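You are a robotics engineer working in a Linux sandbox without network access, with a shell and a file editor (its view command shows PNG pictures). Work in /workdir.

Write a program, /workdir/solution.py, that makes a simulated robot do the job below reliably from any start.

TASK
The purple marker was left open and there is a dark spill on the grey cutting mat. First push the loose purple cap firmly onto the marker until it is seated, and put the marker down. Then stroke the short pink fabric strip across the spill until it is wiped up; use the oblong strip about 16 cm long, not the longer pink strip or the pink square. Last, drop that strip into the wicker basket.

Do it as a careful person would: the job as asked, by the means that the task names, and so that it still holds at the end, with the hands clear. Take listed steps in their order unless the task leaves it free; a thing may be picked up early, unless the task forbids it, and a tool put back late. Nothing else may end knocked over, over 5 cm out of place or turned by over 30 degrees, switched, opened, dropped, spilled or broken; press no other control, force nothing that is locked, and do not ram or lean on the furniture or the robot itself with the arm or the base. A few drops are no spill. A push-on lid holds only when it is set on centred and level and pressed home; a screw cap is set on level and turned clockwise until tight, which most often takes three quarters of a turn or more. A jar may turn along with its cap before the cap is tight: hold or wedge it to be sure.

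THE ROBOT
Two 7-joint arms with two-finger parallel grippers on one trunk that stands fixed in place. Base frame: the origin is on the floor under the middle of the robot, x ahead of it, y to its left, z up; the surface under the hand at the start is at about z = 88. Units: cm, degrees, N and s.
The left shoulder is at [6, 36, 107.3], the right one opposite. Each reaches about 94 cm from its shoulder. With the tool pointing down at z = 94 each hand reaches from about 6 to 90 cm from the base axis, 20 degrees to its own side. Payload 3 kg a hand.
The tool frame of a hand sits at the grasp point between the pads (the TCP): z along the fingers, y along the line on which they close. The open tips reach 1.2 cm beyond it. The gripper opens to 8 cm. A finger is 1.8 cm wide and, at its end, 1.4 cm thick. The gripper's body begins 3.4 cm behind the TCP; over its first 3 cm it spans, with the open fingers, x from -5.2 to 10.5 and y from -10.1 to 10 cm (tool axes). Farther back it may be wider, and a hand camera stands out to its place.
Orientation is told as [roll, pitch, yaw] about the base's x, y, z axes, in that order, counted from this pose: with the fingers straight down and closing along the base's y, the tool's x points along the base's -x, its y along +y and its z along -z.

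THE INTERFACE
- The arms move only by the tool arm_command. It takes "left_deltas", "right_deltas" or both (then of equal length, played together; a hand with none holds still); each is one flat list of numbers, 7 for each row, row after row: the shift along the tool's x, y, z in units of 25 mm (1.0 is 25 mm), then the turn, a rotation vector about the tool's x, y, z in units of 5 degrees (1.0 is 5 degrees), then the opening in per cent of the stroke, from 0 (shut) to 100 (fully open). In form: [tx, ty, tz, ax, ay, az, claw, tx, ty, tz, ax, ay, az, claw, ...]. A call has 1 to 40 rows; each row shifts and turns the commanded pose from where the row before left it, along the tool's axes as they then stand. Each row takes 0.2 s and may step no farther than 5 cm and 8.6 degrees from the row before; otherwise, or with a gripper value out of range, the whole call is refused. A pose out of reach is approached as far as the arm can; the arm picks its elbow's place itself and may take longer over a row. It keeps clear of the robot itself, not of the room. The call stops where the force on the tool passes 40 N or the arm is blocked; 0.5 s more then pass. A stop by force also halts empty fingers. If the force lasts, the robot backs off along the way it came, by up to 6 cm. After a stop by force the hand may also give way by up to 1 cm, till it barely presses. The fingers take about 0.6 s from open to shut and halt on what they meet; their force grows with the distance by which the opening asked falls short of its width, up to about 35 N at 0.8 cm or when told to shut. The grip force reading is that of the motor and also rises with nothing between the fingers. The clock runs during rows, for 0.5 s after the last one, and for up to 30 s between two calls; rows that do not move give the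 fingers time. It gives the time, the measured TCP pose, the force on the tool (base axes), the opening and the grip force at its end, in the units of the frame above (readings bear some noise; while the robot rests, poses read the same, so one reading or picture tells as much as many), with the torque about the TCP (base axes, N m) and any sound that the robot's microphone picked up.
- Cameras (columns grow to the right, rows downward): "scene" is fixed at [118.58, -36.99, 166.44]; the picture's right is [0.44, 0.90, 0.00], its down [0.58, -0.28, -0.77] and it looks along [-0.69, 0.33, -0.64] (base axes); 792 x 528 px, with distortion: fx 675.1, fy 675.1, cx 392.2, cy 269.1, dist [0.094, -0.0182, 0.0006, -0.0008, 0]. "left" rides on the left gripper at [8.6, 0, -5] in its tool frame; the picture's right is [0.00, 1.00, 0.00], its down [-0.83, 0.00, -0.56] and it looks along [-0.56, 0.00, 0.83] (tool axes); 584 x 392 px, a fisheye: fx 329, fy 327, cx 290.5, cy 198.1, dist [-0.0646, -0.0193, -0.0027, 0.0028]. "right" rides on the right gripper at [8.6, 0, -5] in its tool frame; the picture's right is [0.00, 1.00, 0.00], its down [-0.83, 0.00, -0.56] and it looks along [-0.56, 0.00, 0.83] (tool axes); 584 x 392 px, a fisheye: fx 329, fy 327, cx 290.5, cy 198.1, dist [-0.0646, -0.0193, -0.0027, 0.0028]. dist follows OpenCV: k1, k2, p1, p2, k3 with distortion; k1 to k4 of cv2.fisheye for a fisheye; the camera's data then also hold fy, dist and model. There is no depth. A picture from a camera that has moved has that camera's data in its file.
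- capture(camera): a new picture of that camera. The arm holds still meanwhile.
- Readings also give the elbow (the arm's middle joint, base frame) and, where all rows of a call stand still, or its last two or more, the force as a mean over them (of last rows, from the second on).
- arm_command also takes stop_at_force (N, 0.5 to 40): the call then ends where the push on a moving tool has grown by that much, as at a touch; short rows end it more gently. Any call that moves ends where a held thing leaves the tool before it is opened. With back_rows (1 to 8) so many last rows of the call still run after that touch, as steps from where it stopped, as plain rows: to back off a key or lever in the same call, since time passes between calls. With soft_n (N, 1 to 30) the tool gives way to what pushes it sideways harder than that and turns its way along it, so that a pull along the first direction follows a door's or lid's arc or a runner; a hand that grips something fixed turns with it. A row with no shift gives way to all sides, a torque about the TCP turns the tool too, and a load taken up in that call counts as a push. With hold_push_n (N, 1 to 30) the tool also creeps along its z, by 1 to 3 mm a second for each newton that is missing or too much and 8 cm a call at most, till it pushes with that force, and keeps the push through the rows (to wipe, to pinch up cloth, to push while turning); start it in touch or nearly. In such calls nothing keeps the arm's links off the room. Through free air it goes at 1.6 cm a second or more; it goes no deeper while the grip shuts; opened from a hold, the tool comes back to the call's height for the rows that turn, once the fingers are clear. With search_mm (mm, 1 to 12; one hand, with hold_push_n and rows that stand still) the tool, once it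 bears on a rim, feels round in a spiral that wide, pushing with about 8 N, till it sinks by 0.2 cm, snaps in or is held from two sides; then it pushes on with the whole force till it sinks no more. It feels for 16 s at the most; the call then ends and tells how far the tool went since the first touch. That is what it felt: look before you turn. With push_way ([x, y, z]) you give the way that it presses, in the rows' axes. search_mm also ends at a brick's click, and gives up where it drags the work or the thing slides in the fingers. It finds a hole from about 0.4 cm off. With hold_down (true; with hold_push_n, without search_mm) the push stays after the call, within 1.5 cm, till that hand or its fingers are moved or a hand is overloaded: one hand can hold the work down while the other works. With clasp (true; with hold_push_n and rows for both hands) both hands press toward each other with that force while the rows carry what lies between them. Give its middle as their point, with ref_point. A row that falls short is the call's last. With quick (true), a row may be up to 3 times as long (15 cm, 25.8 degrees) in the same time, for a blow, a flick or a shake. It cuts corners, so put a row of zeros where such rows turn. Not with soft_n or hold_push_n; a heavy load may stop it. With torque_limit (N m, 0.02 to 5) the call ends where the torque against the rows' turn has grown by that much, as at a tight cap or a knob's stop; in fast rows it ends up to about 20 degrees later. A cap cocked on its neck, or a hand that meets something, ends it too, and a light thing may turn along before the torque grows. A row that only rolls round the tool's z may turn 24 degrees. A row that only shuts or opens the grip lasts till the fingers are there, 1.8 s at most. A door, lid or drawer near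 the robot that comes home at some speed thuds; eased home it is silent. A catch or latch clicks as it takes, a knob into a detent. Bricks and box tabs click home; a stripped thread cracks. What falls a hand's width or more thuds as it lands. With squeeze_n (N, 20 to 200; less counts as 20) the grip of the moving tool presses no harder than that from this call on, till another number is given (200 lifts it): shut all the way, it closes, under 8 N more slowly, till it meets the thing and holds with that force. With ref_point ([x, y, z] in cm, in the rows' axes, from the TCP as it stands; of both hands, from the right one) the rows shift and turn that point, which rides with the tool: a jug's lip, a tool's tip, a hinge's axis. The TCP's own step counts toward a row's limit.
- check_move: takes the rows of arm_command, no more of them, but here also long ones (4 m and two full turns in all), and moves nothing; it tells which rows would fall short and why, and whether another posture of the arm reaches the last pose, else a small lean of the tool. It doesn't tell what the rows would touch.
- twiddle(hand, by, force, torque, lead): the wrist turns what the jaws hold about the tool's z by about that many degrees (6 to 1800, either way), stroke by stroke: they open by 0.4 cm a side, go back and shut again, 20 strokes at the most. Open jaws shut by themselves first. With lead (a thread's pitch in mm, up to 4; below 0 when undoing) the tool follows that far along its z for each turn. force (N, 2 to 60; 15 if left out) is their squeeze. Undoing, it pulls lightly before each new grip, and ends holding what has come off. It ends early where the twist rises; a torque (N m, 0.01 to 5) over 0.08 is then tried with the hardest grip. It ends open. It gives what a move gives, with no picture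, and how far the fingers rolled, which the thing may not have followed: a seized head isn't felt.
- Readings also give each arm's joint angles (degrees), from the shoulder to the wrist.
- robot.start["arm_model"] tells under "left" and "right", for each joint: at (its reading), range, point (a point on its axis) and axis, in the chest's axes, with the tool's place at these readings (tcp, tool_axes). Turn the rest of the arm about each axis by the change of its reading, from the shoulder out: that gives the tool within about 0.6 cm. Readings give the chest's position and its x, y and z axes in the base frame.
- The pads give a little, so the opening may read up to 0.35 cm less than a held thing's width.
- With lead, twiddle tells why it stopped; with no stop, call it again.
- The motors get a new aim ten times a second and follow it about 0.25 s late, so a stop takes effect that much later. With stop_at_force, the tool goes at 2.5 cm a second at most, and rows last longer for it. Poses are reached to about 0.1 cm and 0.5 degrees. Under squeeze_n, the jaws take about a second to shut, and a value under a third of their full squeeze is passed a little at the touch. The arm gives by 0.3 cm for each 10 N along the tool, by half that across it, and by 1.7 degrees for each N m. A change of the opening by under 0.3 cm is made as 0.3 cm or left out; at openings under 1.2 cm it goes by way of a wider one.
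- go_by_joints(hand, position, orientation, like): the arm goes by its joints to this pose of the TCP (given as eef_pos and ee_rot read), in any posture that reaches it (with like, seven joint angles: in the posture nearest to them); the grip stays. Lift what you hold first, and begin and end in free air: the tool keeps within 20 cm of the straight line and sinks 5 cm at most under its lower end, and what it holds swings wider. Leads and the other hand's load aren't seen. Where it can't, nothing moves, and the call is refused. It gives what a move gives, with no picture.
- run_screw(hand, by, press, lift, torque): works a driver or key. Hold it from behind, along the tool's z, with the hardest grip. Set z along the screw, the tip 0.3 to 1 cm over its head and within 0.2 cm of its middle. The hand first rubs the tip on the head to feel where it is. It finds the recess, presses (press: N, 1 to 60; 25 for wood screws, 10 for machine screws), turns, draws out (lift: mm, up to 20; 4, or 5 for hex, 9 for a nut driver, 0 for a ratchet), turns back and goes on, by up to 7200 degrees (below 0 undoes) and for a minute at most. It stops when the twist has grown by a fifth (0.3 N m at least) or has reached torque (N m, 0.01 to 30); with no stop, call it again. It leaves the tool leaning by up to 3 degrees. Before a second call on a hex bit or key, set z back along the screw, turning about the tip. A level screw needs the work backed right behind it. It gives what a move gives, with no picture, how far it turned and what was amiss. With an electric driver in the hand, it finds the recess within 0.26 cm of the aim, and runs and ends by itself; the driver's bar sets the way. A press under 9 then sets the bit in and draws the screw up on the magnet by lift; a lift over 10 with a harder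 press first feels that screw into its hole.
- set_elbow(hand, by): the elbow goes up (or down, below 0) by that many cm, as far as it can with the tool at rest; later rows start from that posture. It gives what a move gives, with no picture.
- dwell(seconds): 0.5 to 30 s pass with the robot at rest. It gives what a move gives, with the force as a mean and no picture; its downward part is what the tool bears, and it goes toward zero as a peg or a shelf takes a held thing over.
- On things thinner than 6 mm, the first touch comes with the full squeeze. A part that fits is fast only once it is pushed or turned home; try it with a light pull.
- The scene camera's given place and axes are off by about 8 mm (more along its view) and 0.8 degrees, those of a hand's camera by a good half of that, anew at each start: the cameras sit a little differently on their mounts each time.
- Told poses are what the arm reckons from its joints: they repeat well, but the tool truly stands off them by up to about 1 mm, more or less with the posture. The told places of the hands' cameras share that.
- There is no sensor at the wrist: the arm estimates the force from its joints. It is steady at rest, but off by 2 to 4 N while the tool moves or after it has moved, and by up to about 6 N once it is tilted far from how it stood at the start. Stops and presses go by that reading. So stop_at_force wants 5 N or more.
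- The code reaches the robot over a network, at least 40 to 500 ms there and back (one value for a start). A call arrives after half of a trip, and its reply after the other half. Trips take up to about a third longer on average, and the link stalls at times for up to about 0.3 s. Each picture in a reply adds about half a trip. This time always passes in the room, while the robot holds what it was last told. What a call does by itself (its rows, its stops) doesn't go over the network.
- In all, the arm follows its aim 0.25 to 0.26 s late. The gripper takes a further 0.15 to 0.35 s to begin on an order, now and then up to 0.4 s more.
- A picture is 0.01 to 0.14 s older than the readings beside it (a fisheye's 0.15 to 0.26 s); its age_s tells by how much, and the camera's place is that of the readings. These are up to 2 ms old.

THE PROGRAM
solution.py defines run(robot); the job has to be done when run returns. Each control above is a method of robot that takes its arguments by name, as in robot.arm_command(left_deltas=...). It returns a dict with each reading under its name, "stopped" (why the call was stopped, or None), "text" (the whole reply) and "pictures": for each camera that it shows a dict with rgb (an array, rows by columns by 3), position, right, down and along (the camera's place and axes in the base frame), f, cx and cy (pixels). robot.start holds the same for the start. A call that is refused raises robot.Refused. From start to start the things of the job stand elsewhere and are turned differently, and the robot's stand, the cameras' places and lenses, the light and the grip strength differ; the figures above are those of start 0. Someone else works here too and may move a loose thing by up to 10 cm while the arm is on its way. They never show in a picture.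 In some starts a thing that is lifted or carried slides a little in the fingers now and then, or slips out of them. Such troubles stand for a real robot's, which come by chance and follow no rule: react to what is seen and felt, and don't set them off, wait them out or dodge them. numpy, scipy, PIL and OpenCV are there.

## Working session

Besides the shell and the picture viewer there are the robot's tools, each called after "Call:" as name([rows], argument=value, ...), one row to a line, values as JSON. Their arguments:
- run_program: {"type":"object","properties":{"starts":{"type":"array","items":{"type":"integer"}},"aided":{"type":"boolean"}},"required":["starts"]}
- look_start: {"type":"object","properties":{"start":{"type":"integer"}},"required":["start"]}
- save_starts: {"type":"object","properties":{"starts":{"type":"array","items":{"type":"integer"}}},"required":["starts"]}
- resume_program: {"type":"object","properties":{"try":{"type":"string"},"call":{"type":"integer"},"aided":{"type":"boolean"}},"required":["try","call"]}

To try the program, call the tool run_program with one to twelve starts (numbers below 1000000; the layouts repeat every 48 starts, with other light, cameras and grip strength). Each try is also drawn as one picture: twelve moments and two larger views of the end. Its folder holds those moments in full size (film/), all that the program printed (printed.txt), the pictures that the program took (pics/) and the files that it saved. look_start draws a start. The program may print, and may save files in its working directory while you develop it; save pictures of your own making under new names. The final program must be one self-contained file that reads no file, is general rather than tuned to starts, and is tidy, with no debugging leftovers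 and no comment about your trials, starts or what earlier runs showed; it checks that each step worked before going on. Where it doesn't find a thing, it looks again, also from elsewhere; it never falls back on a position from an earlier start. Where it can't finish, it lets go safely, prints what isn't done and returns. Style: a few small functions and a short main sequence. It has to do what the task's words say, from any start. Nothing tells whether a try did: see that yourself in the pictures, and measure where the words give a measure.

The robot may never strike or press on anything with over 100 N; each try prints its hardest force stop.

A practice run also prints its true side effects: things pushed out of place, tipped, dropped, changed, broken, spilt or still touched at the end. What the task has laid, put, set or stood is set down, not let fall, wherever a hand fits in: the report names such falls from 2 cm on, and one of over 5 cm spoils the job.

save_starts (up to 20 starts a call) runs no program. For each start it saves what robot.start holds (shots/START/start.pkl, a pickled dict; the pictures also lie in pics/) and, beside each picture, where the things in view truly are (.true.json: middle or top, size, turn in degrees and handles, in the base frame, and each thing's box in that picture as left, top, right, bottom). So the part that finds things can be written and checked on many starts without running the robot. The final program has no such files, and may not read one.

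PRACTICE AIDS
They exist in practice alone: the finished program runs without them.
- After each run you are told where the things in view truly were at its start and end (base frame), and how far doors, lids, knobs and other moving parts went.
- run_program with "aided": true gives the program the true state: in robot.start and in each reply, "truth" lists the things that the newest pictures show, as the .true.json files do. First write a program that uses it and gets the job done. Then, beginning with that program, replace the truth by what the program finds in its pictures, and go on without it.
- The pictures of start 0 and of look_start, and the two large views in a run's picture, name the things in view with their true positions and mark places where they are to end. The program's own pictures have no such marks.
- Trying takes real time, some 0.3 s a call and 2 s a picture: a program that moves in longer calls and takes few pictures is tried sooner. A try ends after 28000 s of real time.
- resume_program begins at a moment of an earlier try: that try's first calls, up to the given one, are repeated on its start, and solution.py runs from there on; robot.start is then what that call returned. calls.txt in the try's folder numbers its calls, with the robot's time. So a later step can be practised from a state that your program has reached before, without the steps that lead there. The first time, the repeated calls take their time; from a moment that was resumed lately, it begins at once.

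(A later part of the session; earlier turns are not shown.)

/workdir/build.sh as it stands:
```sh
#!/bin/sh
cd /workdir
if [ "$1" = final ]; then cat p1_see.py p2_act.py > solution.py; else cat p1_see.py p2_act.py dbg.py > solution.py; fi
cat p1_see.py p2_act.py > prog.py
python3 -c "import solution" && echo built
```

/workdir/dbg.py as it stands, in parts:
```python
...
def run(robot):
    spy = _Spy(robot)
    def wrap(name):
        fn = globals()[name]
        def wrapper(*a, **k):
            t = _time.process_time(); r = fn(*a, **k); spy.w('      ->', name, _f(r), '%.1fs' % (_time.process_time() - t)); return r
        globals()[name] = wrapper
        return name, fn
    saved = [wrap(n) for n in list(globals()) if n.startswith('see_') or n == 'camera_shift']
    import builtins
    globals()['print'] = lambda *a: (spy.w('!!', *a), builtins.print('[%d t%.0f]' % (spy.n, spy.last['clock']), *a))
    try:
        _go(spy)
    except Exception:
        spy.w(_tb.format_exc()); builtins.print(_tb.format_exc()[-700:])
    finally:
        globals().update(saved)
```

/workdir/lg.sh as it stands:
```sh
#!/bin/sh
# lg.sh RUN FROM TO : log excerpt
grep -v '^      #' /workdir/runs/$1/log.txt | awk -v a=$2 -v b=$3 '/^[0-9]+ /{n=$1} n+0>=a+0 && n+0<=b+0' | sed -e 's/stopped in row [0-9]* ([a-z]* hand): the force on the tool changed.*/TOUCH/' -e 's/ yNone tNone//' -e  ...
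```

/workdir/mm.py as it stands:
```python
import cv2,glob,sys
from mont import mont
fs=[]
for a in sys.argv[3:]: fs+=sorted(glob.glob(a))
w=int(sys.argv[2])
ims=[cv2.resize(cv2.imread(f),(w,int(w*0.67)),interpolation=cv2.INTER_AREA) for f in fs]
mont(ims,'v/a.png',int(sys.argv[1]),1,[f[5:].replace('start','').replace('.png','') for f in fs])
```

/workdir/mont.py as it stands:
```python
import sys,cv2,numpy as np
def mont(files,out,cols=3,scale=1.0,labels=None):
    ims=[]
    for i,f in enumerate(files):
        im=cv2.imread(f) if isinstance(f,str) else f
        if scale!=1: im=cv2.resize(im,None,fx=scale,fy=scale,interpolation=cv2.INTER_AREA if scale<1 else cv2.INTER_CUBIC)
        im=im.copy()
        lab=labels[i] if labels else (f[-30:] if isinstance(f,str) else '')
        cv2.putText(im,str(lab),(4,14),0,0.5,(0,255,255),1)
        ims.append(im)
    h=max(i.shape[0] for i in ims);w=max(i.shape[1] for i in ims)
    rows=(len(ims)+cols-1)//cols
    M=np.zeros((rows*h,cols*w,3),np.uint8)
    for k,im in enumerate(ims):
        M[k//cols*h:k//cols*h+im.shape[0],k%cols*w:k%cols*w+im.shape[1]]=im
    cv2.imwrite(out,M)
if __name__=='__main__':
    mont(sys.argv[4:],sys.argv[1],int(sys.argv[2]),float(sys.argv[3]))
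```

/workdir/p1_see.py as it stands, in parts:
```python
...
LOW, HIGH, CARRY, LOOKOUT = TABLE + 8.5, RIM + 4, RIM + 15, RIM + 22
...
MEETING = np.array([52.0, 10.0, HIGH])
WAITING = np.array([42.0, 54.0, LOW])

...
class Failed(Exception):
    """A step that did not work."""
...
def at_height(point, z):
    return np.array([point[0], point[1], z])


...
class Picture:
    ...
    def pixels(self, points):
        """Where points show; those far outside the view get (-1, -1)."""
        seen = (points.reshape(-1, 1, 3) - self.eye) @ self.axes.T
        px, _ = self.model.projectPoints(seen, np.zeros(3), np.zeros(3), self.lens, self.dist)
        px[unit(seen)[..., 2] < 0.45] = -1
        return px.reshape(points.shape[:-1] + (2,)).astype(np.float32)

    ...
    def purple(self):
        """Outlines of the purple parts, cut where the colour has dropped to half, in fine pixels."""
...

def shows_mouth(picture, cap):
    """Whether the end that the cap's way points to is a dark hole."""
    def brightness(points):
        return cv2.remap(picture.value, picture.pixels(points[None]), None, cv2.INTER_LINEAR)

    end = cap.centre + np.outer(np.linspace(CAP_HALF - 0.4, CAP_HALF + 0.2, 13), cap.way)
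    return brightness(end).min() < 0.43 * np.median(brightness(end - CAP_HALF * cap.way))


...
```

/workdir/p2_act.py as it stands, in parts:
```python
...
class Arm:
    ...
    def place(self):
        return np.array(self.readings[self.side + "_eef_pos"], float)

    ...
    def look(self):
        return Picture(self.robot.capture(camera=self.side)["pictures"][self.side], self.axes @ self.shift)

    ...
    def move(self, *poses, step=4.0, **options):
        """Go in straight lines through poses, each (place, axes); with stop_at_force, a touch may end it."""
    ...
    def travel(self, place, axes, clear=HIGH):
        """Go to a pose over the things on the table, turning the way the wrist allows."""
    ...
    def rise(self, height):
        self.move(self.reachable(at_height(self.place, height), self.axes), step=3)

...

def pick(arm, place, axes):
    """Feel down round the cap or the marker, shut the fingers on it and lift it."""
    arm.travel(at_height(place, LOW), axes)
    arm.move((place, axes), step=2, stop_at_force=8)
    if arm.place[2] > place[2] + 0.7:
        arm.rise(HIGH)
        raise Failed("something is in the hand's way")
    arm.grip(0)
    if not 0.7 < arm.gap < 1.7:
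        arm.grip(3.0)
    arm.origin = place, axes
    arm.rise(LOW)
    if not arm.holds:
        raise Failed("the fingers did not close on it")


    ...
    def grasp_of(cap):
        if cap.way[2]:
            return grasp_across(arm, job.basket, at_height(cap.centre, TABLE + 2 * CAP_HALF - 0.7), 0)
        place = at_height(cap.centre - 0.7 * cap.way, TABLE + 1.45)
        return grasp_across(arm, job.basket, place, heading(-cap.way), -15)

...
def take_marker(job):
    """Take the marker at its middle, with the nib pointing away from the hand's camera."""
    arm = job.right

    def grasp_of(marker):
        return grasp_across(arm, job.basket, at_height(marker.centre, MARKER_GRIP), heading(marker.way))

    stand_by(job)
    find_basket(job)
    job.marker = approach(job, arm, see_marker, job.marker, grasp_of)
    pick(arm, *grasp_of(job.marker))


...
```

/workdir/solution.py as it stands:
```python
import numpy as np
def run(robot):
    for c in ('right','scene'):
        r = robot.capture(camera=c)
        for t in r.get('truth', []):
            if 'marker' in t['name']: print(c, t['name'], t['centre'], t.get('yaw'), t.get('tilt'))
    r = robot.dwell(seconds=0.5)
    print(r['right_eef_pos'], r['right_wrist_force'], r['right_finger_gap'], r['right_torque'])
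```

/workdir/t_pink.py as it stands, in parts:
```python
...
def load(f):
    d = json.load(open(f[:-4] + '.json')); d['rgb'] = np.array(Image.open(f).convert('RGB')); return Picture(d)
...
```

Call:
resume_program(try="runs/020_start26", call=21, aided=true)

```text
start 26: the program ran to its end; ended at 37 s after 3 calls; force stops 0; side effects: marker is still touched; marker/cap is still touched; picture: runs/021_start26/film.png
truly, at the start (base frame, cm): purple fabric marker middle [41.8, 14.4, 88.5], turned -94.0 degrees; short pink fabric strip middle [79.0, 14.6, 88.3], its own corners [[77.1, 23.0, 88.3], [74.7, 7.2, 88.3], [80.9, 6.3, 88.3], [83.4, 22.1, 88.3]], 100% lying open; wicker basket middle [40.5, -21.1, 93.5], turned 96.0 degrees; thread tension dial middle [69.3, -30.2, 112.3], turned to 90.0 degrees (shut 0.0, open 180.0); purple marker cap middle [38.1, 24.7, 89.8], turned -94.0 degrees; start and stop key middle [70.0, -29.6, 105.5], slid to -0.0 (shut 0.0, open 0.3); backstitch key middle [69.8, -32.0, 105.5], slid to -0.0 (shut 0.0, open 0.3); blue star square middle [54.7, -10.6, 88.0], its own corners [[48.9, -4.9, 88.0], [49.1, -16.3, 88.0], [60.5, -16.3, 88.0], [60.3, -4.9, 88.0]], 100% lying open; red dotted scrap middle [38.9, -16.1, 88.8], its own corners [[39.4, -20.5, 88.8], [42.7, -14.3, 88.9], [38.4, -11.8, 88.8], [35.0, -18.0, 88.8]], 100% lying open; needle bar middle [74.0, -31.6, 102.9], slid to 0.0 (shut 0.0, open 3.0)
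truly, at the end (base frame, cm): purple fabric marker middle [36.3, 16.6, 89.2], turned -99.0 degrees; short pink fabric strip middle [79.0, 14.6, 88.3], its own corners [[77.1, 23.0, 88.3], [74.7, 7.2, 88.3], [80.9, 6.3, 88.3], [83.4, 22.1, 88.3]], 100% lying open; wicker basket middle [40.5, -21.1, 93.5], turned 96.0 degrees; purple marker cap middle [42.2, 53.9, 95.3], turned -94.0 degrees; blue star square middle [54.7, -10.6, 88.0], its own corners [[48.9, -4.9, 88.0], [49.1, -16.3, 88.0], [60.5, -16.3, 88.0], [60.3, -4.9, 88.0]], 100% lying open; red dotted scrap middle [38.9, -16.1, 88.8], its own corners [[39.4, -20.5, 88.8], [42.7, -14.3, 88.9], [38.4, -11.8, 88.8], [35.0, -18.0, 88.8]], 100% lying open; clear quilting ruler middle [75.4, 66.3, 88.5], turned -94.0 degrees; blue and cream quilt unit middle [77.6, 59.5, 88.3], its own corners [[64.5, 66.0, 88.3], [63.8, 55.1, 88.3], [90.3, 53.2, 88.3], [91.0, 64.1, 88.3]], 100% lying open; bobbin middle [66.7, -16.9, 88.6], turned -94.0 degrees; green dotted scrap middle [41.0, -26.0, 88.8], its own corners [[45.0, -27.7, 88.9], [41.3, -21.8, 88.8], [37.0, -24.3, 88.8], [40.7, -30.3, 88.8]], 100% lying open; pink flower square middle [53.2, -24.5, 88.0], its own corners [[48.7, -17.8, 88.0], [46.5, -29.0, 88.0], [57.7, -31.3, 88.0], [59.9, -20.1, 88.0]], 100% lying open; blue fabric offcut middle [84.4, 13.4, 88.3], its own corners [[83.4, 18.7, 88.3], [83.2, 6.6, 88.3], [86.9, 6.5, 88.3], [85.9, 13.4, 88.3]], 100% lying open; grey cutting mat middle [84.8, 53.5, 88.1], turned -94.0 degrees; bobbin middle [70.8, -18.4, 88.6], turned -94.0 degrees; cream fabric offcut middle [84.7, 19.0, 88.4], its own corners [[82.7, 23.7, 88.4], [82.5, 20.1, 88.4], [88.3, 13.1, 88.3], [90.8, 15.6, 88.3]], 100% lying open
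truly, parts that move: thread tension dial turns from 0 (shut) to 180 (open) degrees: 90 at the start, 90 to 90 on the way, 90 at the end; start and stop key slides from 0 (shut) to 3 (open) mm: -0 at the start, -0 to -0 on the way, -0 at the end; backstitch key slides from 0 (shut) to 3 (open) mm: -0 at the start, -0 to -0 on the way, -0 at the end; needle bar slides from 0 (shut) to 30 (open) mm: 0 at the start, 0 to 0 on the way, 0 at the end; sewing speed slider slides from 0 (shut) to 44 (open) mm: 0 at the start, 0 to 0 on the way, 0 at the end; stitch length dial turns from 0 (shut) to 180 (open) degrees: 60 at the start, 60 to 60 on the way, 60 at the end; bobbin winder shaft turns from 0 (shut) to 360 (open) degrees: 0 at the start, 0 to 0 on the way, 0 at the end; bobbin winder lever slides from 0 (shut) to 12 (open) mm: 0 at the start, 0 to 0 on the way, 0 at the end
right purple fabric marker [36.2, 16.4, 89.2] -98.0 100
right purple marker cap [42.2, 53.9, 95.3] -94.0 0
scene purple fabric marker [36.2, 16.4, 89.2] -98.0 100
scene purple marker cap [42.2, 53.9, 95.3] -94.0 0
[42.1, 14.47, 89.71] [0.7, -0.2, 4.6] 3.0 [-0.09, 0.01, -0.11]
```

```bash
cd /workdir && ls runs/021_start26/pics | tail; python3 mm.py 2 800 $(ls runs/021_start26/pics/*right.png | tail -2)
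```

```text
029_right.json
029_right.png
030_scene.json
030_scene.png
```

View /workdir/v/a.png

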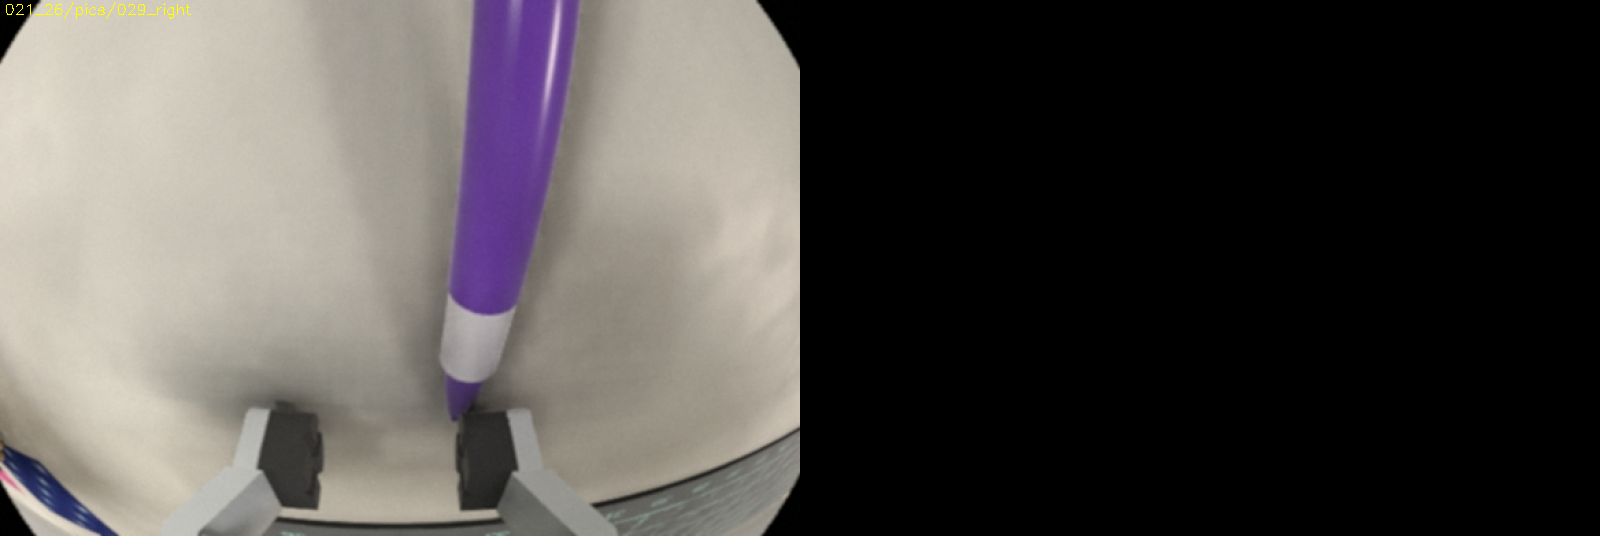

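```bash
cd /workdir && python3 - <<'EOF'
import json,glob,numpy as np
for f in sorted(glob.glob('shots/*/pics/*scene.true.json'), key=lambda s:int(s.split('/')[1]))[:36:3]:
    t=json.load(open(f))
    t=t if isinstance(t,list) else t.get('things',t)
    d={x['name']:x for x in t}
    print(f.split('/')[1], [ (k, d[k].get('centre') or d[k].get('top'), d[k].get('size'), d[k].get('yaw')) for k in d if 'table' in k or k=='purple fabric marker' or 'mat' in k])
print(sorted(d))
EOF
python3 mm.py 2 800 runs/021_start26/pics/030_scene.png $(ls runs/020_start26/pics/*left.png | head -1)
```

```text
0 [('purple fabric marker', [44.9, 15.4, 88.5], [1.1, 1.1, 12.8], -88.0)]
3 [('purple fabric marker', [40.7, 17.1, 88.5], [1.1, 1.1, 12.8], -83.0)]
6 [('purple fabric marker', [43.0, 13.3, 88.5], [1.1, 1.1, 12.8], -84.0)]
9 [('purple fabric marker', [40.0, 7.8, 88.5], [1.1, 1.1, 12.8], -85.0)]
12 [('purple fabric marker', [44.2, 18.4, 88.5], [1.1, 1.1, 12.8], -96.0)]
15 [('purple fabric marker', [40.7, 10.2, 88.5], [1.1, 1.1, 12.8], -87.0)]
18 [('purple fabric marker', [42.1, 6.0, 88.5], [1.1, 1.1, 12.8], -84.0)]
21 [('purple fabric marker', [37.3, 10.7, 88.5], [1.1, 1.1, 12.8], -88.0)]
24 [('purple fabric marker', [39.9, 9.9, 88.5], [1.1, 1.1, 12.8], -86.0)]
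27 [('purple fabric marker', [41.3, 1.0, 88.5], [1.1, 1.1, 12.8], -95.0)]
30 [('purple fabric marker', [41.6, 12.4, 88.5], [1.1, 1.1, 12.8], -86.0)]
33 [('purple fabric marker', [40.4, 15.1, 88.5], [1.1, 1.1, 12.8], -86.0)]
['backstitch key', 'blue star square', 'needle bar', 'pink flower square', 'purple fabric marker', 'purple marker cap', 'red dotted scrap', 'short pink fabric strip', 'start and stop key', 'thread take-up lever', 'thread tension dial', 'wicker basket']
```

View /workdir/v/a.png

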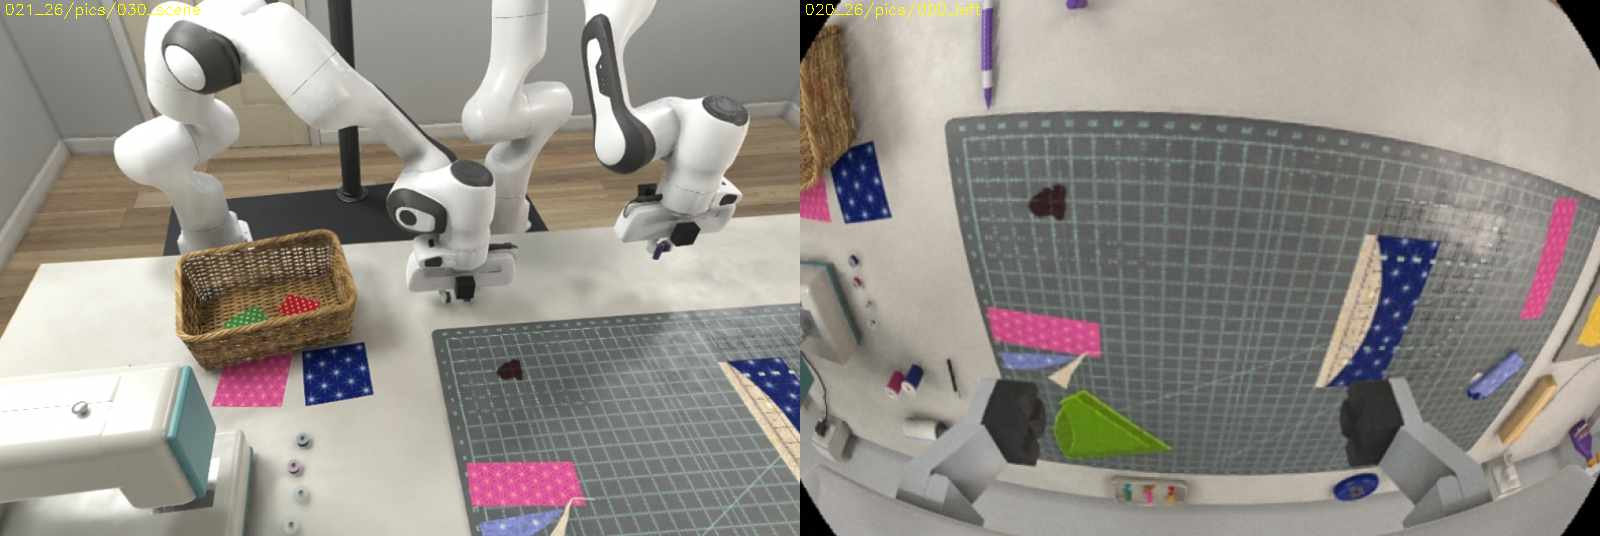

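```bash
cd /workdir && ./lg.sh 020_start26 28 36 200 | grep -v TRUE; ls runs/020_start26/pics | grep png | head -24 | tr '\n' ' '
```

```text
28 t46.6 R take_marker>approach>travel rows 10  [42.07,14.31,103.09] [0.3,-0.1,-3.7] F [1.2,1.6,-0.5] gap 1.21 3.0 gf 0.1 stops so far: 1, the hardest at 824 N
29 capture right take_marker>approach
      -> see_marker ([36.1,36.04,88.55] [0.91,-0.41,0.0]) 0.0s
30 t48.8 R take_marker>approach>travel rows 6  [37.31,30.39,102.97] [-0.5,0.2,-19.9] F [1.2,-0.2,-1.9] gap 1.21 3.0 gf 0.0 right hand out of reach, approached as far as the arm can: row 5 (row 5: the 
!! Trying to cap the marker and put it down: the right hand did not get where it should.
31 t49.8 L take_marker>stand_by>travel rows 1  [41.99,54.0,96.48] [0.3,0.2,0.0] F [0.2,0.2,-1.6] gap 1.21 3.0 gf 31.2 stops so far: 1, the hardest at 824 N
32 t54.3 R take_marker>find_basket>search>look_down_on>travel rows 15  [40.81,-20.76,120.8] [0.2,20.0,0.2] F [0.8,2.3,-1.2] gap 1.21 3.0 gf 0.0 stops so far: 1, the hardest at 824 N
33 capture right take_marker>find_basket>search>look_down_on
      -> see_basket ([40.8,-20.8,99.0] [-0.12,0.99,0.0]) 0.2s
34 t57.7 R take_marker>approach>travel rows 10  [42.05,14.29,102.98] [-0.3,0.0,-4.0] F [0.2,-0.5,-1.4] gap 1.21 3.0 gf 0.0 stops so far: 1, the hardest at 824 N
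35 capture right take_marker>approach
      -> see_marker ([36.07,36.18,88.55] [0.91,-0.41,0.0]) 0.0s
36 t60.3 R take_marker>approach>travel rows 7  [37.26,30.06,103.02] [0.4,-0.1,-19.3] F [1.1,1.7,-1.7] gap 1.21 3.0 gf 0.0 right hand out of reach, approached as far as the arm can: row 6 (row 6: the a
!! Trying to cap the marker and put it down: the right hand did not get where it should.
000_left.png 000_right.png 000_scene.png 004_left.png 007_left.png 009_left.png 019_right.png 021_right.png 024_right.png 034_right.png 036_right.png 042_right.png 044_right.png 049_right.png 052_right.png 057_right.png 059_right.png 064_right.png 067_right.png 072_right.png 074_right.png 079_right.png 082_right.png 087_right.png 
```

```bash
cd /workdir && python3 mm.py 2 700 runs/020_start26/pics/036_right.png runs/020_start26/pics/024_right.png; grep "^30 " runs/020_start26/log.txt | cut -c150-600
```

```text
0,-12,74,90] right hand out of reach, approached as far as the arm can: row 5 (row 5: the arm would meet the other arm; short by 1.4 cm and 1.0 degrees); stops so far: 1, the hardest at 824 N
```

View /workdir/v/a.png

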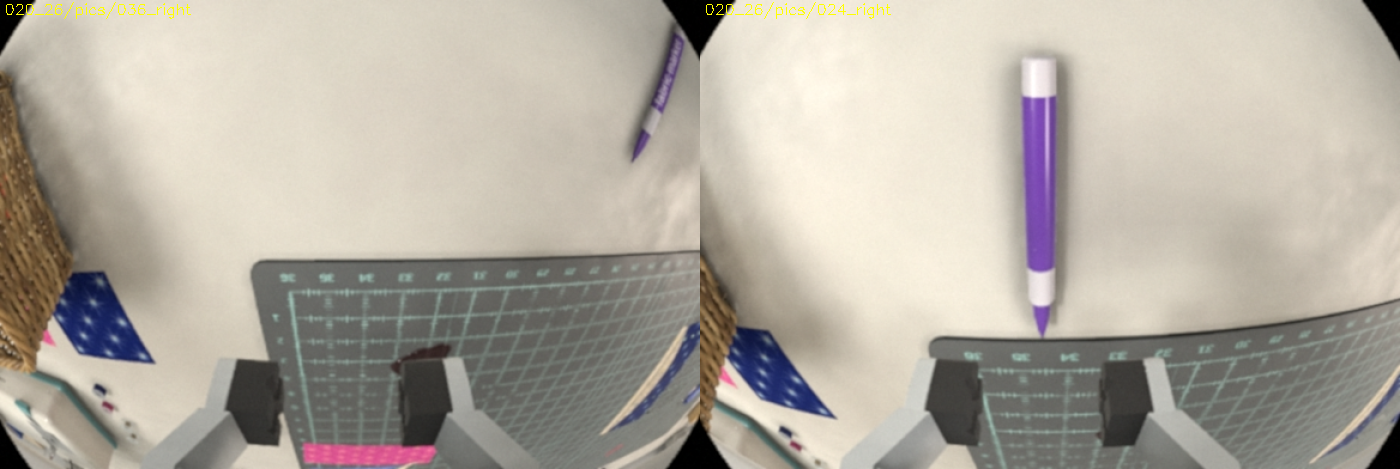

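```bash
cd /workdir && python3 - <<'EOF'
s=open('p1_see.py').read()
s=s.replace("WAITING = np.array([42.0, 54.0, LOW])","WAITING = np.array([42.0, 66.0, LOW])")
s=s.replace('''def shows_mouth(picture, cap):''','''def shows_purple(picture, points):
    parts = picture.purple()
    return all(any(cv2.pointPolygonTest(c, px.tolist(), True) > -4 for c in parts) for px in picture.pixels(points))


def shows_mouth(picture, cap):''')
open('p1_see.py','w').write(s)
s=open('p2_act.py').read()
s=s.replace('''def pick(arm, place, axes):
    """Feel down round the cap or the marker, shut the fingers on it and lift it."""
    arm.travel(at_height(place, LOW), axes)
    arm.move((place, axes), step=2, stop_at_force=8)
    if arm.place[2] > place[2] + 0.7:
        arm.rise(HIGH)
        raise Failed("something is in the hand's way")
''','''def pick(arm, place, axes, rod, purple_span):
    """Feel down round the cap or the marker, see that it is between the fingers, shut them and lift it."""
    arm.travel(at_height(place, LOW), axes)
    arm.move((place, axes), step=2, stop_at_force=8)
    if arm.place[2] > place[2] + 0.7 or not shows_purple(arm.look(), rod.centre + np.outer(purple_span, rod.way)):
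        arm.rise(HIGH)
        raise Failed("it is not between the fingers")
''')
s=s.replace("    pick(arm, place, axes)\n","    pick(arm, place, axes, job.cap, (-1.0, 1.0))\n")
s=s.replace("pick(arm, *grasp_of(job.marker))","pick(arm, *grasp_of(job.marker), job.marker, (-4.3, 1.2))")
open('p2_act.py','w').write(s)
s=open('dbg.py').read()
s=s.replace("if n.startswith('see_') or n == 'camera_shift'","if n.startswith('see_') or n in ('camera_shift', 'shows_purple')")
open('dbg.py','w').write(s)
EOF
./build.sh; grep -n "TRUE" runs/020_start24/log.txt | sed 's/| strip.*//' | cut -c1-150 | head -20; ./lg.sh 020_start24 22 42 200 | grep -v TRUE
```

```text
built
1:      TRUE mk [39.9,9.9,88.5] y-86.0 t90 
14:      TRUE mk [39.9,9.9,88.5] y-86.0 t90 
23:      TRUE mk [39.9,9.9,88.5] y-86.0 t90 
28:      TRUE mk [39.9,9.9,88.5] y-86.0 t90 
43:      TRUE mk [39.9,9.9,88.5] y-86.0 t90 
48:      TRUE mk [39.9,9.9,88.5] y-86.0 t90 
54:      TRUE mk [39.9,9.9,88.5] y-86.0 t90 
75:      TRUE mk [52.1,10.2,102.2] y-10.0 t65 
101:      TRUE mk [35.6,9.5,88.6] y-86.0 t90 
110:      TRUE mk [35.6,9.5,88.6] y-86.0 t90 
117:      TRUE mk [35.6,9.5,88.6] y-86.0 t90 
124:      TRUE mk [35.6,9.5,88.6] y-86.0 t90 
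152:      TRUE mk [35.6,9.5,88.6] y-86.0 t90 
159:      TRUE mk [35.6,9.5,88.6] y-86.0 t90 
168:      TRUE mk [35.6,9.5,88.6] y-86.0 t90 
175:      TRUE mk [35.6,9.5,88.6] y-86.0 t90 
182:      TRUE mk [35.6,9.5,88.6] y-86.0 t90 
192:      TRUE mk [35.6,9.5,88.6] y-86.0 t90 
203:      TRUE mk [35.6,9.5,88.6] y-86.0 t90 
22 t31.4 R take_marker>pick>grip rows 1  [40.06,9.97,89.3] [-0.4,0.0,4.1] F [1.1,0.7,0.4] gap 1.2 0.96 gf 21.7 
23 t32.7 R take_marker>pick>rise rows 3  [40.07,9.92,96.54] [-0.4,0.0,4.1] F [0.3,-3.2,-1.3] gap 1.2 0.96 gf 22.0 
24 t33.6 L push_cap_on>line_up>stand_by>travel rows 1  [41.99,53.98,96.51] [0.3,0.1,0.1] F [-2.3,0.7,0.5] gap 1.2 0.96 gf 22.3 
25 t36.7 R push_cap_on>line_up>travel rows 12  [52.01,10.01,102.99] [0.1,-25.4,69.8] F [-0.8,-1.0,-1.4] gap 1.2 0.96 gf 21.9 
26 t40.1 L push_cap_on>line_up rows 10  [58.68,28.36,111.51] [-64.8,-0.1,-20.4] F [-2.4,2.5,-0.3] gap 1.2 0.96 gf 22.1 
27 t41.8 L push_cap_on>line_up rows 4  [56.23,21.67,107.93] [-64.5,0.1,-20.4] F [-2.2,3.4,1.0] gap 1.2 0.96 gf 22.1 
28 capture left push_cap_on>line_up
      -> see_held_cap ([-0.07,-0.0,1.08] [-0.01,0.0,1.0]) 0.0s
      -> see_held_marker ([52.03,10.03,102.32] [0.32,0.86,0.4]) 0.0s
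29 t44.4 L push_cap_on rows 4  [55.17,18.55,106.38] [-66.1,0.9,-20.4] F [-2.2,4.2,0.1] gap 1.2 0.96 gf 21.7 
30 t46.7 L push_cap_on rows 10 {'stop_at_force': 5} [54.47,16.61,105.33] [-66.4,0.5,-20.5] F [-2.0,3.3,-0.6] gap 1.2 0.96 gf 22.2 TOUCH
31 t55.4 L push_cap_on rows 3 {'hold_push_n': 27, 'search_mm': 3} [53.35,12.99,103.38] [-65.5,-0.4,-19.6] F [-2.9,3.5,0.8] gap 1.17 0.96 gf 22.2 the left tool went since the first touch: [-1.15, -3.46
32 t56.6 L push_cap_on>grip rows 1  [53.35,12.99,103.38] [-65.5,-0.4,-19.6] F [-3.3,2.9,0.6] gap 2.99 0.96 gf 0.0 
33 t57.9 L push_cap_on rows 3  [54.86,17.3,105.44] [-65.4,-0.4,-19.6] F [-3.3,0.9,-0.7] gap 2.99 0.96 gf 0.0 
34 t59.6 L push_cap_on rows 5  [57.74,25.06,109.07] [-65.4,-0.4,-19.7] F [-1.9,0.3,-2.2] gap 2.99 0.96 gf 0.0 
35 t62.4 L put_marker_down>stand_by>travel rows 10  [41.88,53.9,96.58] [-0.1,-0.1,0.0] F [-0.9,-1.3,-0.4] gap 2.99 0.96 gf 0.0 
36 t66.0 R put_marker_down>set_down>travel rows 14  [37.7,9.6,92.37] [0.1,-0.1,4.0] F [0.8,0.7,0.8] gap 2.99 0.96 gf 22.6 
37 t67.8 R put_marker_down>set_down rows 1 {'stop_at_force': 6} [37.79,9.69,89.38] [0.0,0.0,3.5] F [-0.1,-1.6,0.0] gap 2.99 0.96 gf 21.9 
38 t69.1 R put_marker_down>set_down>grip rows 1  [37.79,9.68,89.38] [0.0,0.0,3.5] F [-0.3,-1.6,-0.1] gap 2.99 3.04 gf 0.0 
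39 t70.8 R put_marker_down>set_down>rise rows 4  [37.86,9.69,98.53] [0.1,0.0,3.5] F [-0.5,-2.0,0.1] gap 2.99 3.04 gf 0.0 
40 capture right put_marker_down
      -> see_marker_length 13.99 0.0s
41 t76.1 R wipe_spill>take_strip>park>travel rows 18  [44.78,-49.86,121.15] [-0.3,-0.1,-0.3] F [0.9,-1.9,-0.3] gap 2.99 3.04 gf 0.0 
42 t79.8 L wipe_spill>take_strip>approach>travel rows 15  [76.42,15.46,102.92] [0.4,-12.6,0.4] F [-2.3,1.1,0.1] gap 3.98 3.04 gf 0.0 
```

```bash
cd /workdir && for s in 15 22 24 25 27 28; do echo S$s; grep "# OFF crea" runs/020_start$s/log.txt | sed -n '1p;$p' | cut -c1-200;  grep "# OFF blue" runs/020_start$s/log.txt | sed -n '1p;$p' | cut -c1-200; done
```

```text
S15
      # OFF crea [82.6, 20.6, 88.4] [[[89.1, 18.1, 88.3], [80.0, 25.0, 88.4], [79.8, 22.1, 88.4], [86.9, 15.3, 88.3]], [[80.0, 25.0, 88.4], [80.2, 21.5, 88.4], [86.9, 15.3, 88.3], [89.1, 18.1, 88.3]]]
      # OFF crea [82.6, 20.6, 88.4] [[[89.1, 18.1, 88.3], [80.1, 25.0, 88.4], [79.8, 22.1, 88.4], [86.9, 15.3, 88.3]], [[80.1, 25.0, 88.4], [80.2, 21.4, 88.4], [86.9, 15.3, 88.3], [89.1, 18.1, 88.3]]]
      # OFF blue [83.1, 15.0, 88.3] [[[86.5, 8.5, 88.3], [81.5, 20.2, 88.3], [81.4, 20.1, 88.3], [82.8, 8.1, 88.3]], [[81.4, 20.1, 88.3], [82.8, 8.1, 88.3], [86.5, 8.5, 88.3], [84.6, 15.2, 88.3]]]
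      # OFF blue [83.1, 15.0, 88.3] [[[86.5, 8.5, 88.3], [81.5, 20.2, 88.3], [81.4, 20.1, 88.3], [82.8, 8.1, 88.3]], [[81.4, 20.1, 88.3], [82.8, 8.1, 88.3], [86.5, 8.5, 88.3], [84.6, 15.2, 88.3]]]
S22
      # OFF crea [82.2, 28.9, 88.4] [[[88.7, 26.3, 88.3], [79.6, 33.3, 88.4], [79.4, 30.4, 88.4], [86.5, 23.6, 88.3]], [[79.6, 33.3, 88.4], [79.8, 29.8, 88.4], [86.5, 23.6, 88.3], [88.7, 26.3, 88.3]]]
      # OFF crea [82.2, 29.0, 88.4] [[[88.7, 26.3, 88.3], [79.9, 33.3, 88.4], [79.5, 30.5, 88.4], [86.5, 23.6, 88.3]], [[79.9, 33.3, 88.4], [79.9, 29.8, 88.4], [86.5, 23.6, 88.3], [88.7, 26.3, 88.3]]]
      # OFF blue [82.7, 23.3, 88.3] [[[86.0, 16.8, 88.3], [81.1, 28.5, 88.3], [81.0, 28.4, 88.3], [82.4, 16.4, 88.3]], [[81.0, 28.4, 88.3], [82.4, 16.4, 88.3], [86.0, 16.8, 88.3], [84.2, 23.5, 88.3]]]
      # OFF blue [82.7, 23.3, 88.3] [[[86.0, 16.8, 88.3], [81.1, 28.5, 88.3], [81.0, 28.4, 88.3], [82.4, 16.4, 88.3]], [[81.0, 28.4, 88.3], [82.4, 16.4, 88.3], [86.0, 16.8, 88.3], [84.2, 23.5, 88.3]]]
S24
      # OFF crea [81.7, 20.8, 88.4] [[[88.2, 18.3, 88.3], [79.1, 25.1, 88.4], [78.9, 22.3, 88.4], [86.1, 15.5, 88.3]], [[79.1, 25.1, 88.4], [79.3, 21.6, 88.4], [86.1, 15.5, 88.3], [88.2, 18.3, 88.3]]]
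      # OFF crea [81.7, 20.8, 88.4] [[[88.2, 18.3, 88.3], [79.1, 25.1, 88.4], [78.9, 22.3, 88.4], [86.1, 15.5, 88.3]], [[79.1, 25.1, 88.4], [79.3, 21.6, 88.4], [86.1, 15.5, 88.3], [88.2, 18.3, 88.3]]]
      # OFF blue [82.3, 15.2, 88.3] [[[85.7, 8.7, 88.3], [80.6, 20.4, 88.3], [80.5, 20.3, 88.3], [82.1, 8.3, 88.3]], [[80.5, 20.3, 88.3], [82.1, 8.3, 88.3], [85.7, 8.7, 88.3], [83.7, 15.4, 88.3]]]
      # OFF blue [82.3, 15.2, 88.3] [[[85.7, 8.7, 88.3], [80.6, 20.4, 88.3], [80.5, 20.3, 88.3], [82.1, 8.3, 88.3]], [[80.5, 20.3, 88.3], [82.1, 8.3, 88.3], [85.7, 8.7, 88.3], [83.7, 15.4, 88.3]]]
S25
      # OFF crea [80.6, 18.5, 88.4] [[[86.9, 15.6, 88.3], [78.2, 23.0, 88.4], [77.9, 20.2, 88.4], [84.6, 13.0, 88.3]], [[78.2, 23.0, 88.4], [78.2, 19.4, 88.4], [84.6, 13.0, 88.3], [86.9, 15.6, 88.3]]]
      # OFF crea [80.6, 18.6, 88.4] [[[86.9, 15.6, 88.3], [78.3, 23.1, 88.4], [77.9, 20.2, 88.4], [84.6, 13.0, 88.3]], [[78.3, 23.1, 88.4], [78.3, 19.5, 88.4], [84.6, 13.0, 88.3], [86.9, 15.6, 88.3]]]
      # OFF blue [80.8, 12.8, 88.3] [[[83.8, 6.2, 88.3], [79.5, 18.1, 88.3], [79.3, 18.1, 88.3], [80.2, 6.0, 88.3]], [[79.3, 18.1, 88.3], [80.2, 6.0, 88.3], [83.8, 6.2, 88.3], [82.3, 13.0, 88.3]]]
      # OFF blue [80.8, 12.8, 88.3] [[[83.8, 6.2, 88.3], [79.5, 18.1, 88.3], [79.3, 18.1, 88.3], [80.2, 6.0, 88.3]], [[79.3, 18.1, 88.3], [80.2, 6.0, 88.3], [83.8, 6.2, 88.3], [82.3, 13.0, 88.3]]]
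S27
      # OFF crea [84.2, 5.2, 88.4] [[[90.2, 1.7, 88.3], [82.3, 9.9, 88.4], [81.7, 7.1, 88.4], [87.7, -0.7, 88.3]], [[82.3, 9.9, 88.4], [82.0, 6.4, 88.4], [87.7, -0.7, 88.3], [90.2, 1.7, 88.3]]]
      # OFF crea [84.2, 5.2, 88.4] [[[90.2, 1.7, 88.3], [82.3, 9.9, 88.4], [81.7, 7.1, 88.4], [87.7, -0.7, 88.3]], [[82.3, 9.9, 88.4], [82.0, 6.4, 88.4], [87.7, -0.7, 88.3], [90.2, 1.7, 88.3]]]
      # OFF blue [83.9, -0.5, 88.3] [[[86.3, -7.4, 88.3], [83.1, 4.9, 88.3], [82.9, 4.9, 88.3], [82.6, -7.2, 88.3]], [[82.9, 4.9, 88.3], [82.6, -7.2, 88.3], [86.3, -7.4, 88.3], [85.4, -0.5, 88.3]]]
      # OFF blue [83.9, -0.5, 88.3] [[[86.2, -7.4, 88.3], [83.1, 4.9, 88.3], [82.9, 4.9, 88.3], [82.6, -7.2, 88.3]], [[82.9, 4.9, 88.3], [82.6, -7.2, 88.3], [86.2, -7.4, 88.3], [85.4, -0.5, 88.3]]]
S28
      # OFF crea [83.5, 18.2, 88.4] [[[89.9, 15.5, 88.3], [81.0, 22.6, 88.4], [80.7, 19.8, 88.4], [87.7, 12.8, 88.3]], [[81.0, 22.6, 88.4], [81.1, 19.1, 88.4], [87.7, 12.8, 88.3], [89.9, 15.5, 88.3]]]
      # OFF crea [83.5, 18.2, 88.4] [[[89.9, 15.5, 88.3], [81.0, 22.6, 88.4], [80.7, 19.8, 88.4], [87.7, 12.8, 88.3]], [[81.0, 22.6, 88.4], [81.1, 19.1, 88.4], [87.7, 12.8, 88.3], [89.9, 15.5, 88.3]]]
      # OFF blue [83.9, 12.6, 88.3] [[[87.1, 6.0, 88.3], [82.4, 17.8, 88.3], [82.2, 17.8, 88.3], [83.4, 5.7, 88.3]], [[82.2, 17.8, 88.3], [83.4, 5.7, 88.3], [87.1, 6.0, 88.3], [85.3, 12.7, 88.3]]]
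      # OFF blue [83.9, 12.6, 88.3] [[[87.1, 6.0, 88.3], [82.4, 17.8, 88.3], [82.2, 17.8, 88.3], [83.4, 5.7, 88.3]], [[82.2, 17.8, 88.3], [83.4, 5.7, 88.3], [87.1, 6.0, 88.3], [85.3, 12.7, 88.3]]]
```

```bash
cd /workdir && grep -H "search_mm" runs/0*/log.txt | sed -e 's/runs.//' -e 's/.log.txt:[0-9]*//' -e 's/L close_marker>push_cap_on rows . //' -e 's/ q \[[^]]*\]//' -e "s/'hold_push_n': //" -e 's/\] \[[^]]*\] F/] F/' -e 's/the left tool went since the first touch//' | cut -c1-330
```

```text
009_start0 t49.2 {20, 'search_mm': 3} [45.98,15.25,104.43] F [1.2,2.0,2.4] gap 1.2 0.94 gf 35.1 : [-0.45, -1.15, -0.84]; heard: snap; stopped in row 3 (left hand): it sank and bears again, or is held from two sides; the commanded pose is now the measured one
009_start13 t61.6 {20, 'search_mm': 3} [46.1,15.16,104.68] F [-1.1,1.8,1.4] gap 1.22 0.93 gf 39.3 : [-0.27, -1.09, -0.7]; stopped in row 3 (left hand): it sank and bears again, or is held from two sides; the commanded pose is now the measured one
009_start13 t71.3 {25, 'search_mm': 3} [45.96,14.3,103.96] F [-1.0,1.0,2.5] gap 1.22 0.93 gf 39.1 : [-0.15, -0.55, -0.65]; heard: snap; stopped in row 3 (left hand): it sank and bears again, or is held from two sides; the commanded pose is now the measured one
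010_start1 t52.9 {27, 'search_mm': 3} [46.17,14.9,104.1] F [0.6,-1.1,0.3] gap 1.19 0.92 gf 29.0 : [-0.52, -1.59, -1.16]; heard: snap; stopped in row 3 (left hand): it sank and bears again, or is held from two sides; the commanded pose is now the measured one
010_start2 t51.0 {27, 'search_mm': 3} [46.29,14.96,104.44] F [0.2,-0.6,-0.9] gap 1.2 0.92 gf 25.0 : [-0.56, -1.29, -0.9]; heard: snap; stopped in row 3 (left hand): it sank and bears again, or is held from two sides; the commanded pose is now the measured one
010_start29 t41.0 {27, 'search_mm': 3} [45.95,15.07,104.33] F [1.8,-1.6,-3.4] gap 1.2 0.88 gf 45.5 : [-0.46, -1.29, -1.07]; heard: snap; stopped in row 3 (left hand): it sank and bears again, or is held from two sides; the commanded pose is now the measured one
010_start3 t40.1 {27, 'search_mm': 3} [45.93,14.51,103.97] F [-0.8,1.0,-2.0] gap 1.18 0.91 gf 25.9 : [-0.6, -1.7, -1.22]; heard: snap; stopped in row 3 (left hand): it sank and bears again, or is held from two sides; the commanded pose is now the measured one
010_start4 t49.4 {27, 'search_mm': 3} [45.92,15.1,104.11] F [2.7,1.1,4.2] gap 1.19 0.9 gf 39.4 : [-0.46, -1.41, -1.05]; heard: snap; stopped in row 3 (left hand): it sank and bears again, or is held from two sides; the commanded pose is now the measured one
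010_start5 t66.7 {27, 'search_mm': 3} [45.78,15.09,104.25] F [-1.3,-0.7,-1.4] gap 1.2 0.92 gf 31.1 : [-0.2, -0.7, -0.67]; heard: snap; stopped in row 3 (left hand): it sank and bears again, or is held from two sides; the commanded pose is now the measured one
010_start6 t62.2 {27, 'search_mm': 3} [46.17,15.81,104.78] F [2.5,7.7,6.5] gap 1.19 0.9 gf 38.2 : [-0.07, -0.04, -0.09]
010_start6 t78.0 {27, 'search_mm': 3} [46.28,15.08,104.36] F [0.3,3.2,-0.1] gap 1.19 0.9 gf 38.0 : [-0.11, -0.69, -0.65]; heard: snap; stopped in row 3 (left hand): it sank and bears again, or is held from two sides; the commanded pose is now the measured one
012_start11 t45.7 {27, 'search_mm': 3} [54.16,15.25,104.1] F [-1.8,1.6,-0.5] gap 1.19 0.88 gf 44.6 : [-0.35, -1.42, -0.95]; heard: snap; stopped in row 3 (left hand): it sank and bears again, or is held from two sides; the commanded pose is now the measured one
012_start20 t98.5 {27, 'search_mm': 3} [53.77,15.63,104.31] F [1.4,-2.4,-1.7] gap 1.14 0.94 gf 20.8 : [-0.32, -2.18, -1.2]; stopped in row 3 (left hand): it sank and bears again, or is held from two sides; the commanded pose is now the measured one
012_start20 t119.2 {27, 'search_mm': 3} [53.68,15.62,104.19] F [2.1,-1.1,-1.3] gap 1.14 0.94 gf 21.0 : [0.05, -0.8, -0.63]; stopped in row 3 (left hand): it sank and bears again, or is held from two sides; the commanded pose is now the measured one
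012_start20 t142.2 {27, 'search_mm': 3} [53.36,14.71,103.73] F [0.6,-1.9,-0.4] gap 1.14 0.94 gf 21.0 : [-0.6, -2.94, -1.55]; heard: snap; stopped in row 3 (left hand): it sank and bears again, or is held from two sides; the commanded pose is now the measured one
012_start7 t51.5 {27, 'search_mm': 3} [54.04,15.23,104.36] F [0.9,3.0,2.7] gap 1.2 0.92 gf 38.2 : [-0.42, -1.24, -0.95]; heard: snap; stopped in row 3 (left hand): it sank and bears again, or is held from two sides; the commanded pose is now the measured one
012_start8 t53.7 {27, 'search_mm': 3} [53.8,14.59,104.22] F [0.9,-3.3,2.0] gap 1.2 0.94 gf 26.5 : [-0.53, -1.7, -1.06]; heard: snap; stopped in row 3 (left hand): it sank and bears again, or is held from two sides; the commanded pose is now the measured one
012_start9 t52.7 {27, 'search_mm': 3} [54.21,15.07,104.42] F [-0.4,3.0,-0.7] gap 1.2 0.9 gf 33.9 : [-0.44, -1.48, -0.85]; heard: snap; stopped in row 3 (left hand): it sank and bears again, or is held from two sides; the commanded pose is now the measured one
016_start10 t53.2 {27, 'search_mm': 3} [54.07,15.01,104.15] F [-1.1,0.8,-1.7] gap 1.2 0.93 gf 32.9 : [-0.42, -1.32, -1.0]; heard: snap; stopped in row 3 (left hand): it sank and bears again, or is held from two sides; the commanded pose is now the measured one
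016_start12 t65.6 {27, 'search_mm': 3} [53.94,14.72,104.46] F [1.6,-1.9,-0.6] gap 1.2 0.94 gf 36.2 : [-0.3, -1.37, -0.9]; heard: snap; stopped in row 3 (left hand): it sank and bears again, or is held from two sides; the commanded pose is now the measured one
016_start13 t46.6 {27, 'search_mm': 3} [54.34,15.25,104.43] F [0.7,0.4,0.4] gap 1.22 0.9 gf 38.9 : [-0.27, -1.39, -0.92]; heard: snap; stopped in row 3 (left hand): it sank and bears again, or is held from two sides; the commanded pose is now the measured one
016_start20 t47.9 {27, 'search_mm': 3} [54.01,14.88,103.84] F [0.8,-1.9,0.6] gap 1.17 0.92 gf 20.7 : [-0.37, -1.71, -1.16]; heard: snap; stopped in row 3 (left hand): it sank and bears again, or is held from two sides; the commanded pose is now the measured one
016_start21 t41.6 {27, 'search_mm': 3} [54.22,15.07,104.3] F [0.5,3.4,0.6] gap 1.2 0.93 gf 30.9 : [-0.42, -1.38, -0.98]; heard: snap; stopped in row 3 (left hand): it sank and bears again, or is held from two sides; the commanded pose is now the measured one
016_start23 t45.2 {27, 'search_mm': 3} [54.0,15.04,104.13] F [-0.6,3.2,-0.1] gap 1.19 0.9 gf 32.6 : [-0.35, -1.36, -1.07]; heard: snap; stopped in row 3 (left hand): it sank and bears again, or is held from two sides; the commanded pose is now the measured one
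016_start32 t54.5 {27, 'search_mm': 3} [53.87,14.6,104.09] F [1.8,-1.6,-1.4] gap 1.22 0.95 gf 23.3 : [-0.14, -1.13, -0.86]; heard: snap; stopped in row 3 (left hand): it sank and bears again, or is held from two sides; the commanded pose is now the measured one
016_start5 t46.8 {27, 'search_mm': 3} [54.02,14.92,104.22] F [-1.6,-2.1,-1.7] gap 1.2 0.92 gf 31.3 : [-0.17, -0.81, -0.61]; heard: snap; stopped in row 3 (left hand): it sank and bears again, or is held from two sides; the commanded pose is now the measured one
019_start14 t44.5 {27, 'search_mm': 3} [53.96,14.55,104.04] F [2.1,2.9,3.5] gap 1.18 0.9 gf 23.5 : [-0.46, -1.94, -1.26]; heard: snap; stopped in row 3 (left hand): it sank and bears again, or is held from two sides; the commanded pose is now the measured one
019_start15 t44.5 {27, 'search_mm': 3} [54.01,14.53,103.88] F [1.7,0.0,-3.0] gap 1.19 0.92 gf 24.1 : [-0.49, -1.86, -1.25]; heard: snap; stopped in row 3 (left hand): it sank and bears again, or is held from two sides; the commanded pose is now the measured one
019_start16 t68.3 {27, 'search_mm': 3} [54.2,15.5,104.86] F [0.4,9.3,4.7] gap 1.2 0.94 gf 26.0 : [0.0, -0.16, -0.08]
019_start16 t74.7 {27, 'search_mm': 3} [53.9,14.65,104.2] F [-0.7,0.2,-0.2] gap 1.2 0.94 gf 26.5 : [-0.28, -0.86, -0.66]; heard: snap; stopped in row 3 (left hand): it sank and bears again, or is held from two sides; the commanded pose is now the measured one
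019_start17 t49.5 {27, 'search_mm': 3} [53.95,14.95,104.24] F [-2.1,2.3,0.9] gap 1.19 0.92 gf 35.6 : [-0.38, -1.41, -1.03]; heard: snap; stopped in row 3 (left hand): it sank and bears again, or is held from two sides; the commanded pose is now the measured one
019_start18 t52.4 {27, 'search_mm': 3} [53.14,12.27,102.97] F [0.4,-0.1,-2.1] gap 1.17 0.94 gf 28.0 : [-1.37, -4.18, -2.33]; heard: snap; stopped in row 3 (left hand): it sank and bears again, or is held from two sides; the commanded pose is now the measured one
019_start19 t73.1 {27, 'search_mm': 3} [53.05,12.25,103.29] F [-0.1,0.6,-1.9] gap 1.18 0.94 gf 21.0 : [-1.35, -4.19, -2.35]; heard: snap; stopped in row 3 (left hand): it sank and bears again, or is held from two sides; the commanded pose is now the measured one
020_start15 t49.9 {27, 'search_mm': 3} [53.92,14.33,103.82] F [3.0,0.3,-4.3] gap 1.19 0.92 gf 24.1 : [-0.53, -2.04, -1.37]; heard: snap; stopped in row 3 (left hand): it sank and bears again, or is held from two sides; the commanded pose is now the measured one
020_start22 t79.2 {27, 'search_mm': 3} [53.77,14.28,104.2] F [1.1,0.2,0.6] gap 1.2 0.92 gf 21.9 : [-0.57, -1.78, -1.39]; heard: snap; stopped in row 3 (left hand): it sank and bears again, or is held from two sides; the commanded pose is now the measured one
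020_start24 t55.4 {27, 'search_mm': 3} [53.35,12.99,103.38] F [-2.9,3.5,0.8] gap 1.17 0.96 gf 22.2 : [-1.15, -3.46, -1.88]; heard: snap; stopped in row 3 (left hand): it sank and bears again, or is held from two sides; the commanded pose is now the measured one
020_start25 t79.9 {27, 'search_mm': 3} [54.1,14.94,104.01] F [2.0,2.5,0.5] gap 1.22 0.9 gf 34.8 : [-0.34, -1.43, -1.1]; heard: snap; stopped in row 3 (left hand): it sank and bears again, or is held from two sides; the commanded pose is now the measured one
020_start27 t50.4 {27, 'search_mm': 3} [53.94,14.65,104.2] F [1.2,3.3,0.5] gap 1.15 0.92 gf 27.9 : [-0.48, -1.71, -1.22]; heard: snap; stopped in row 3 (left hand): it sank and bears again, or is held from two sides; the commanded pose is now the measured one
020_start28 t53.5 {27, 'search_mm': 3} [54.21,15.15,104.26] F [0.3,-0.6,1.9] gap 1.2 0.9 gf 35.6 : [-0.36, -1.35, -0.87]; heard: snap; stopped in row 3 (left hand): it sank and bears again, or is held from two sides; the commanded pose is now the measured one
```

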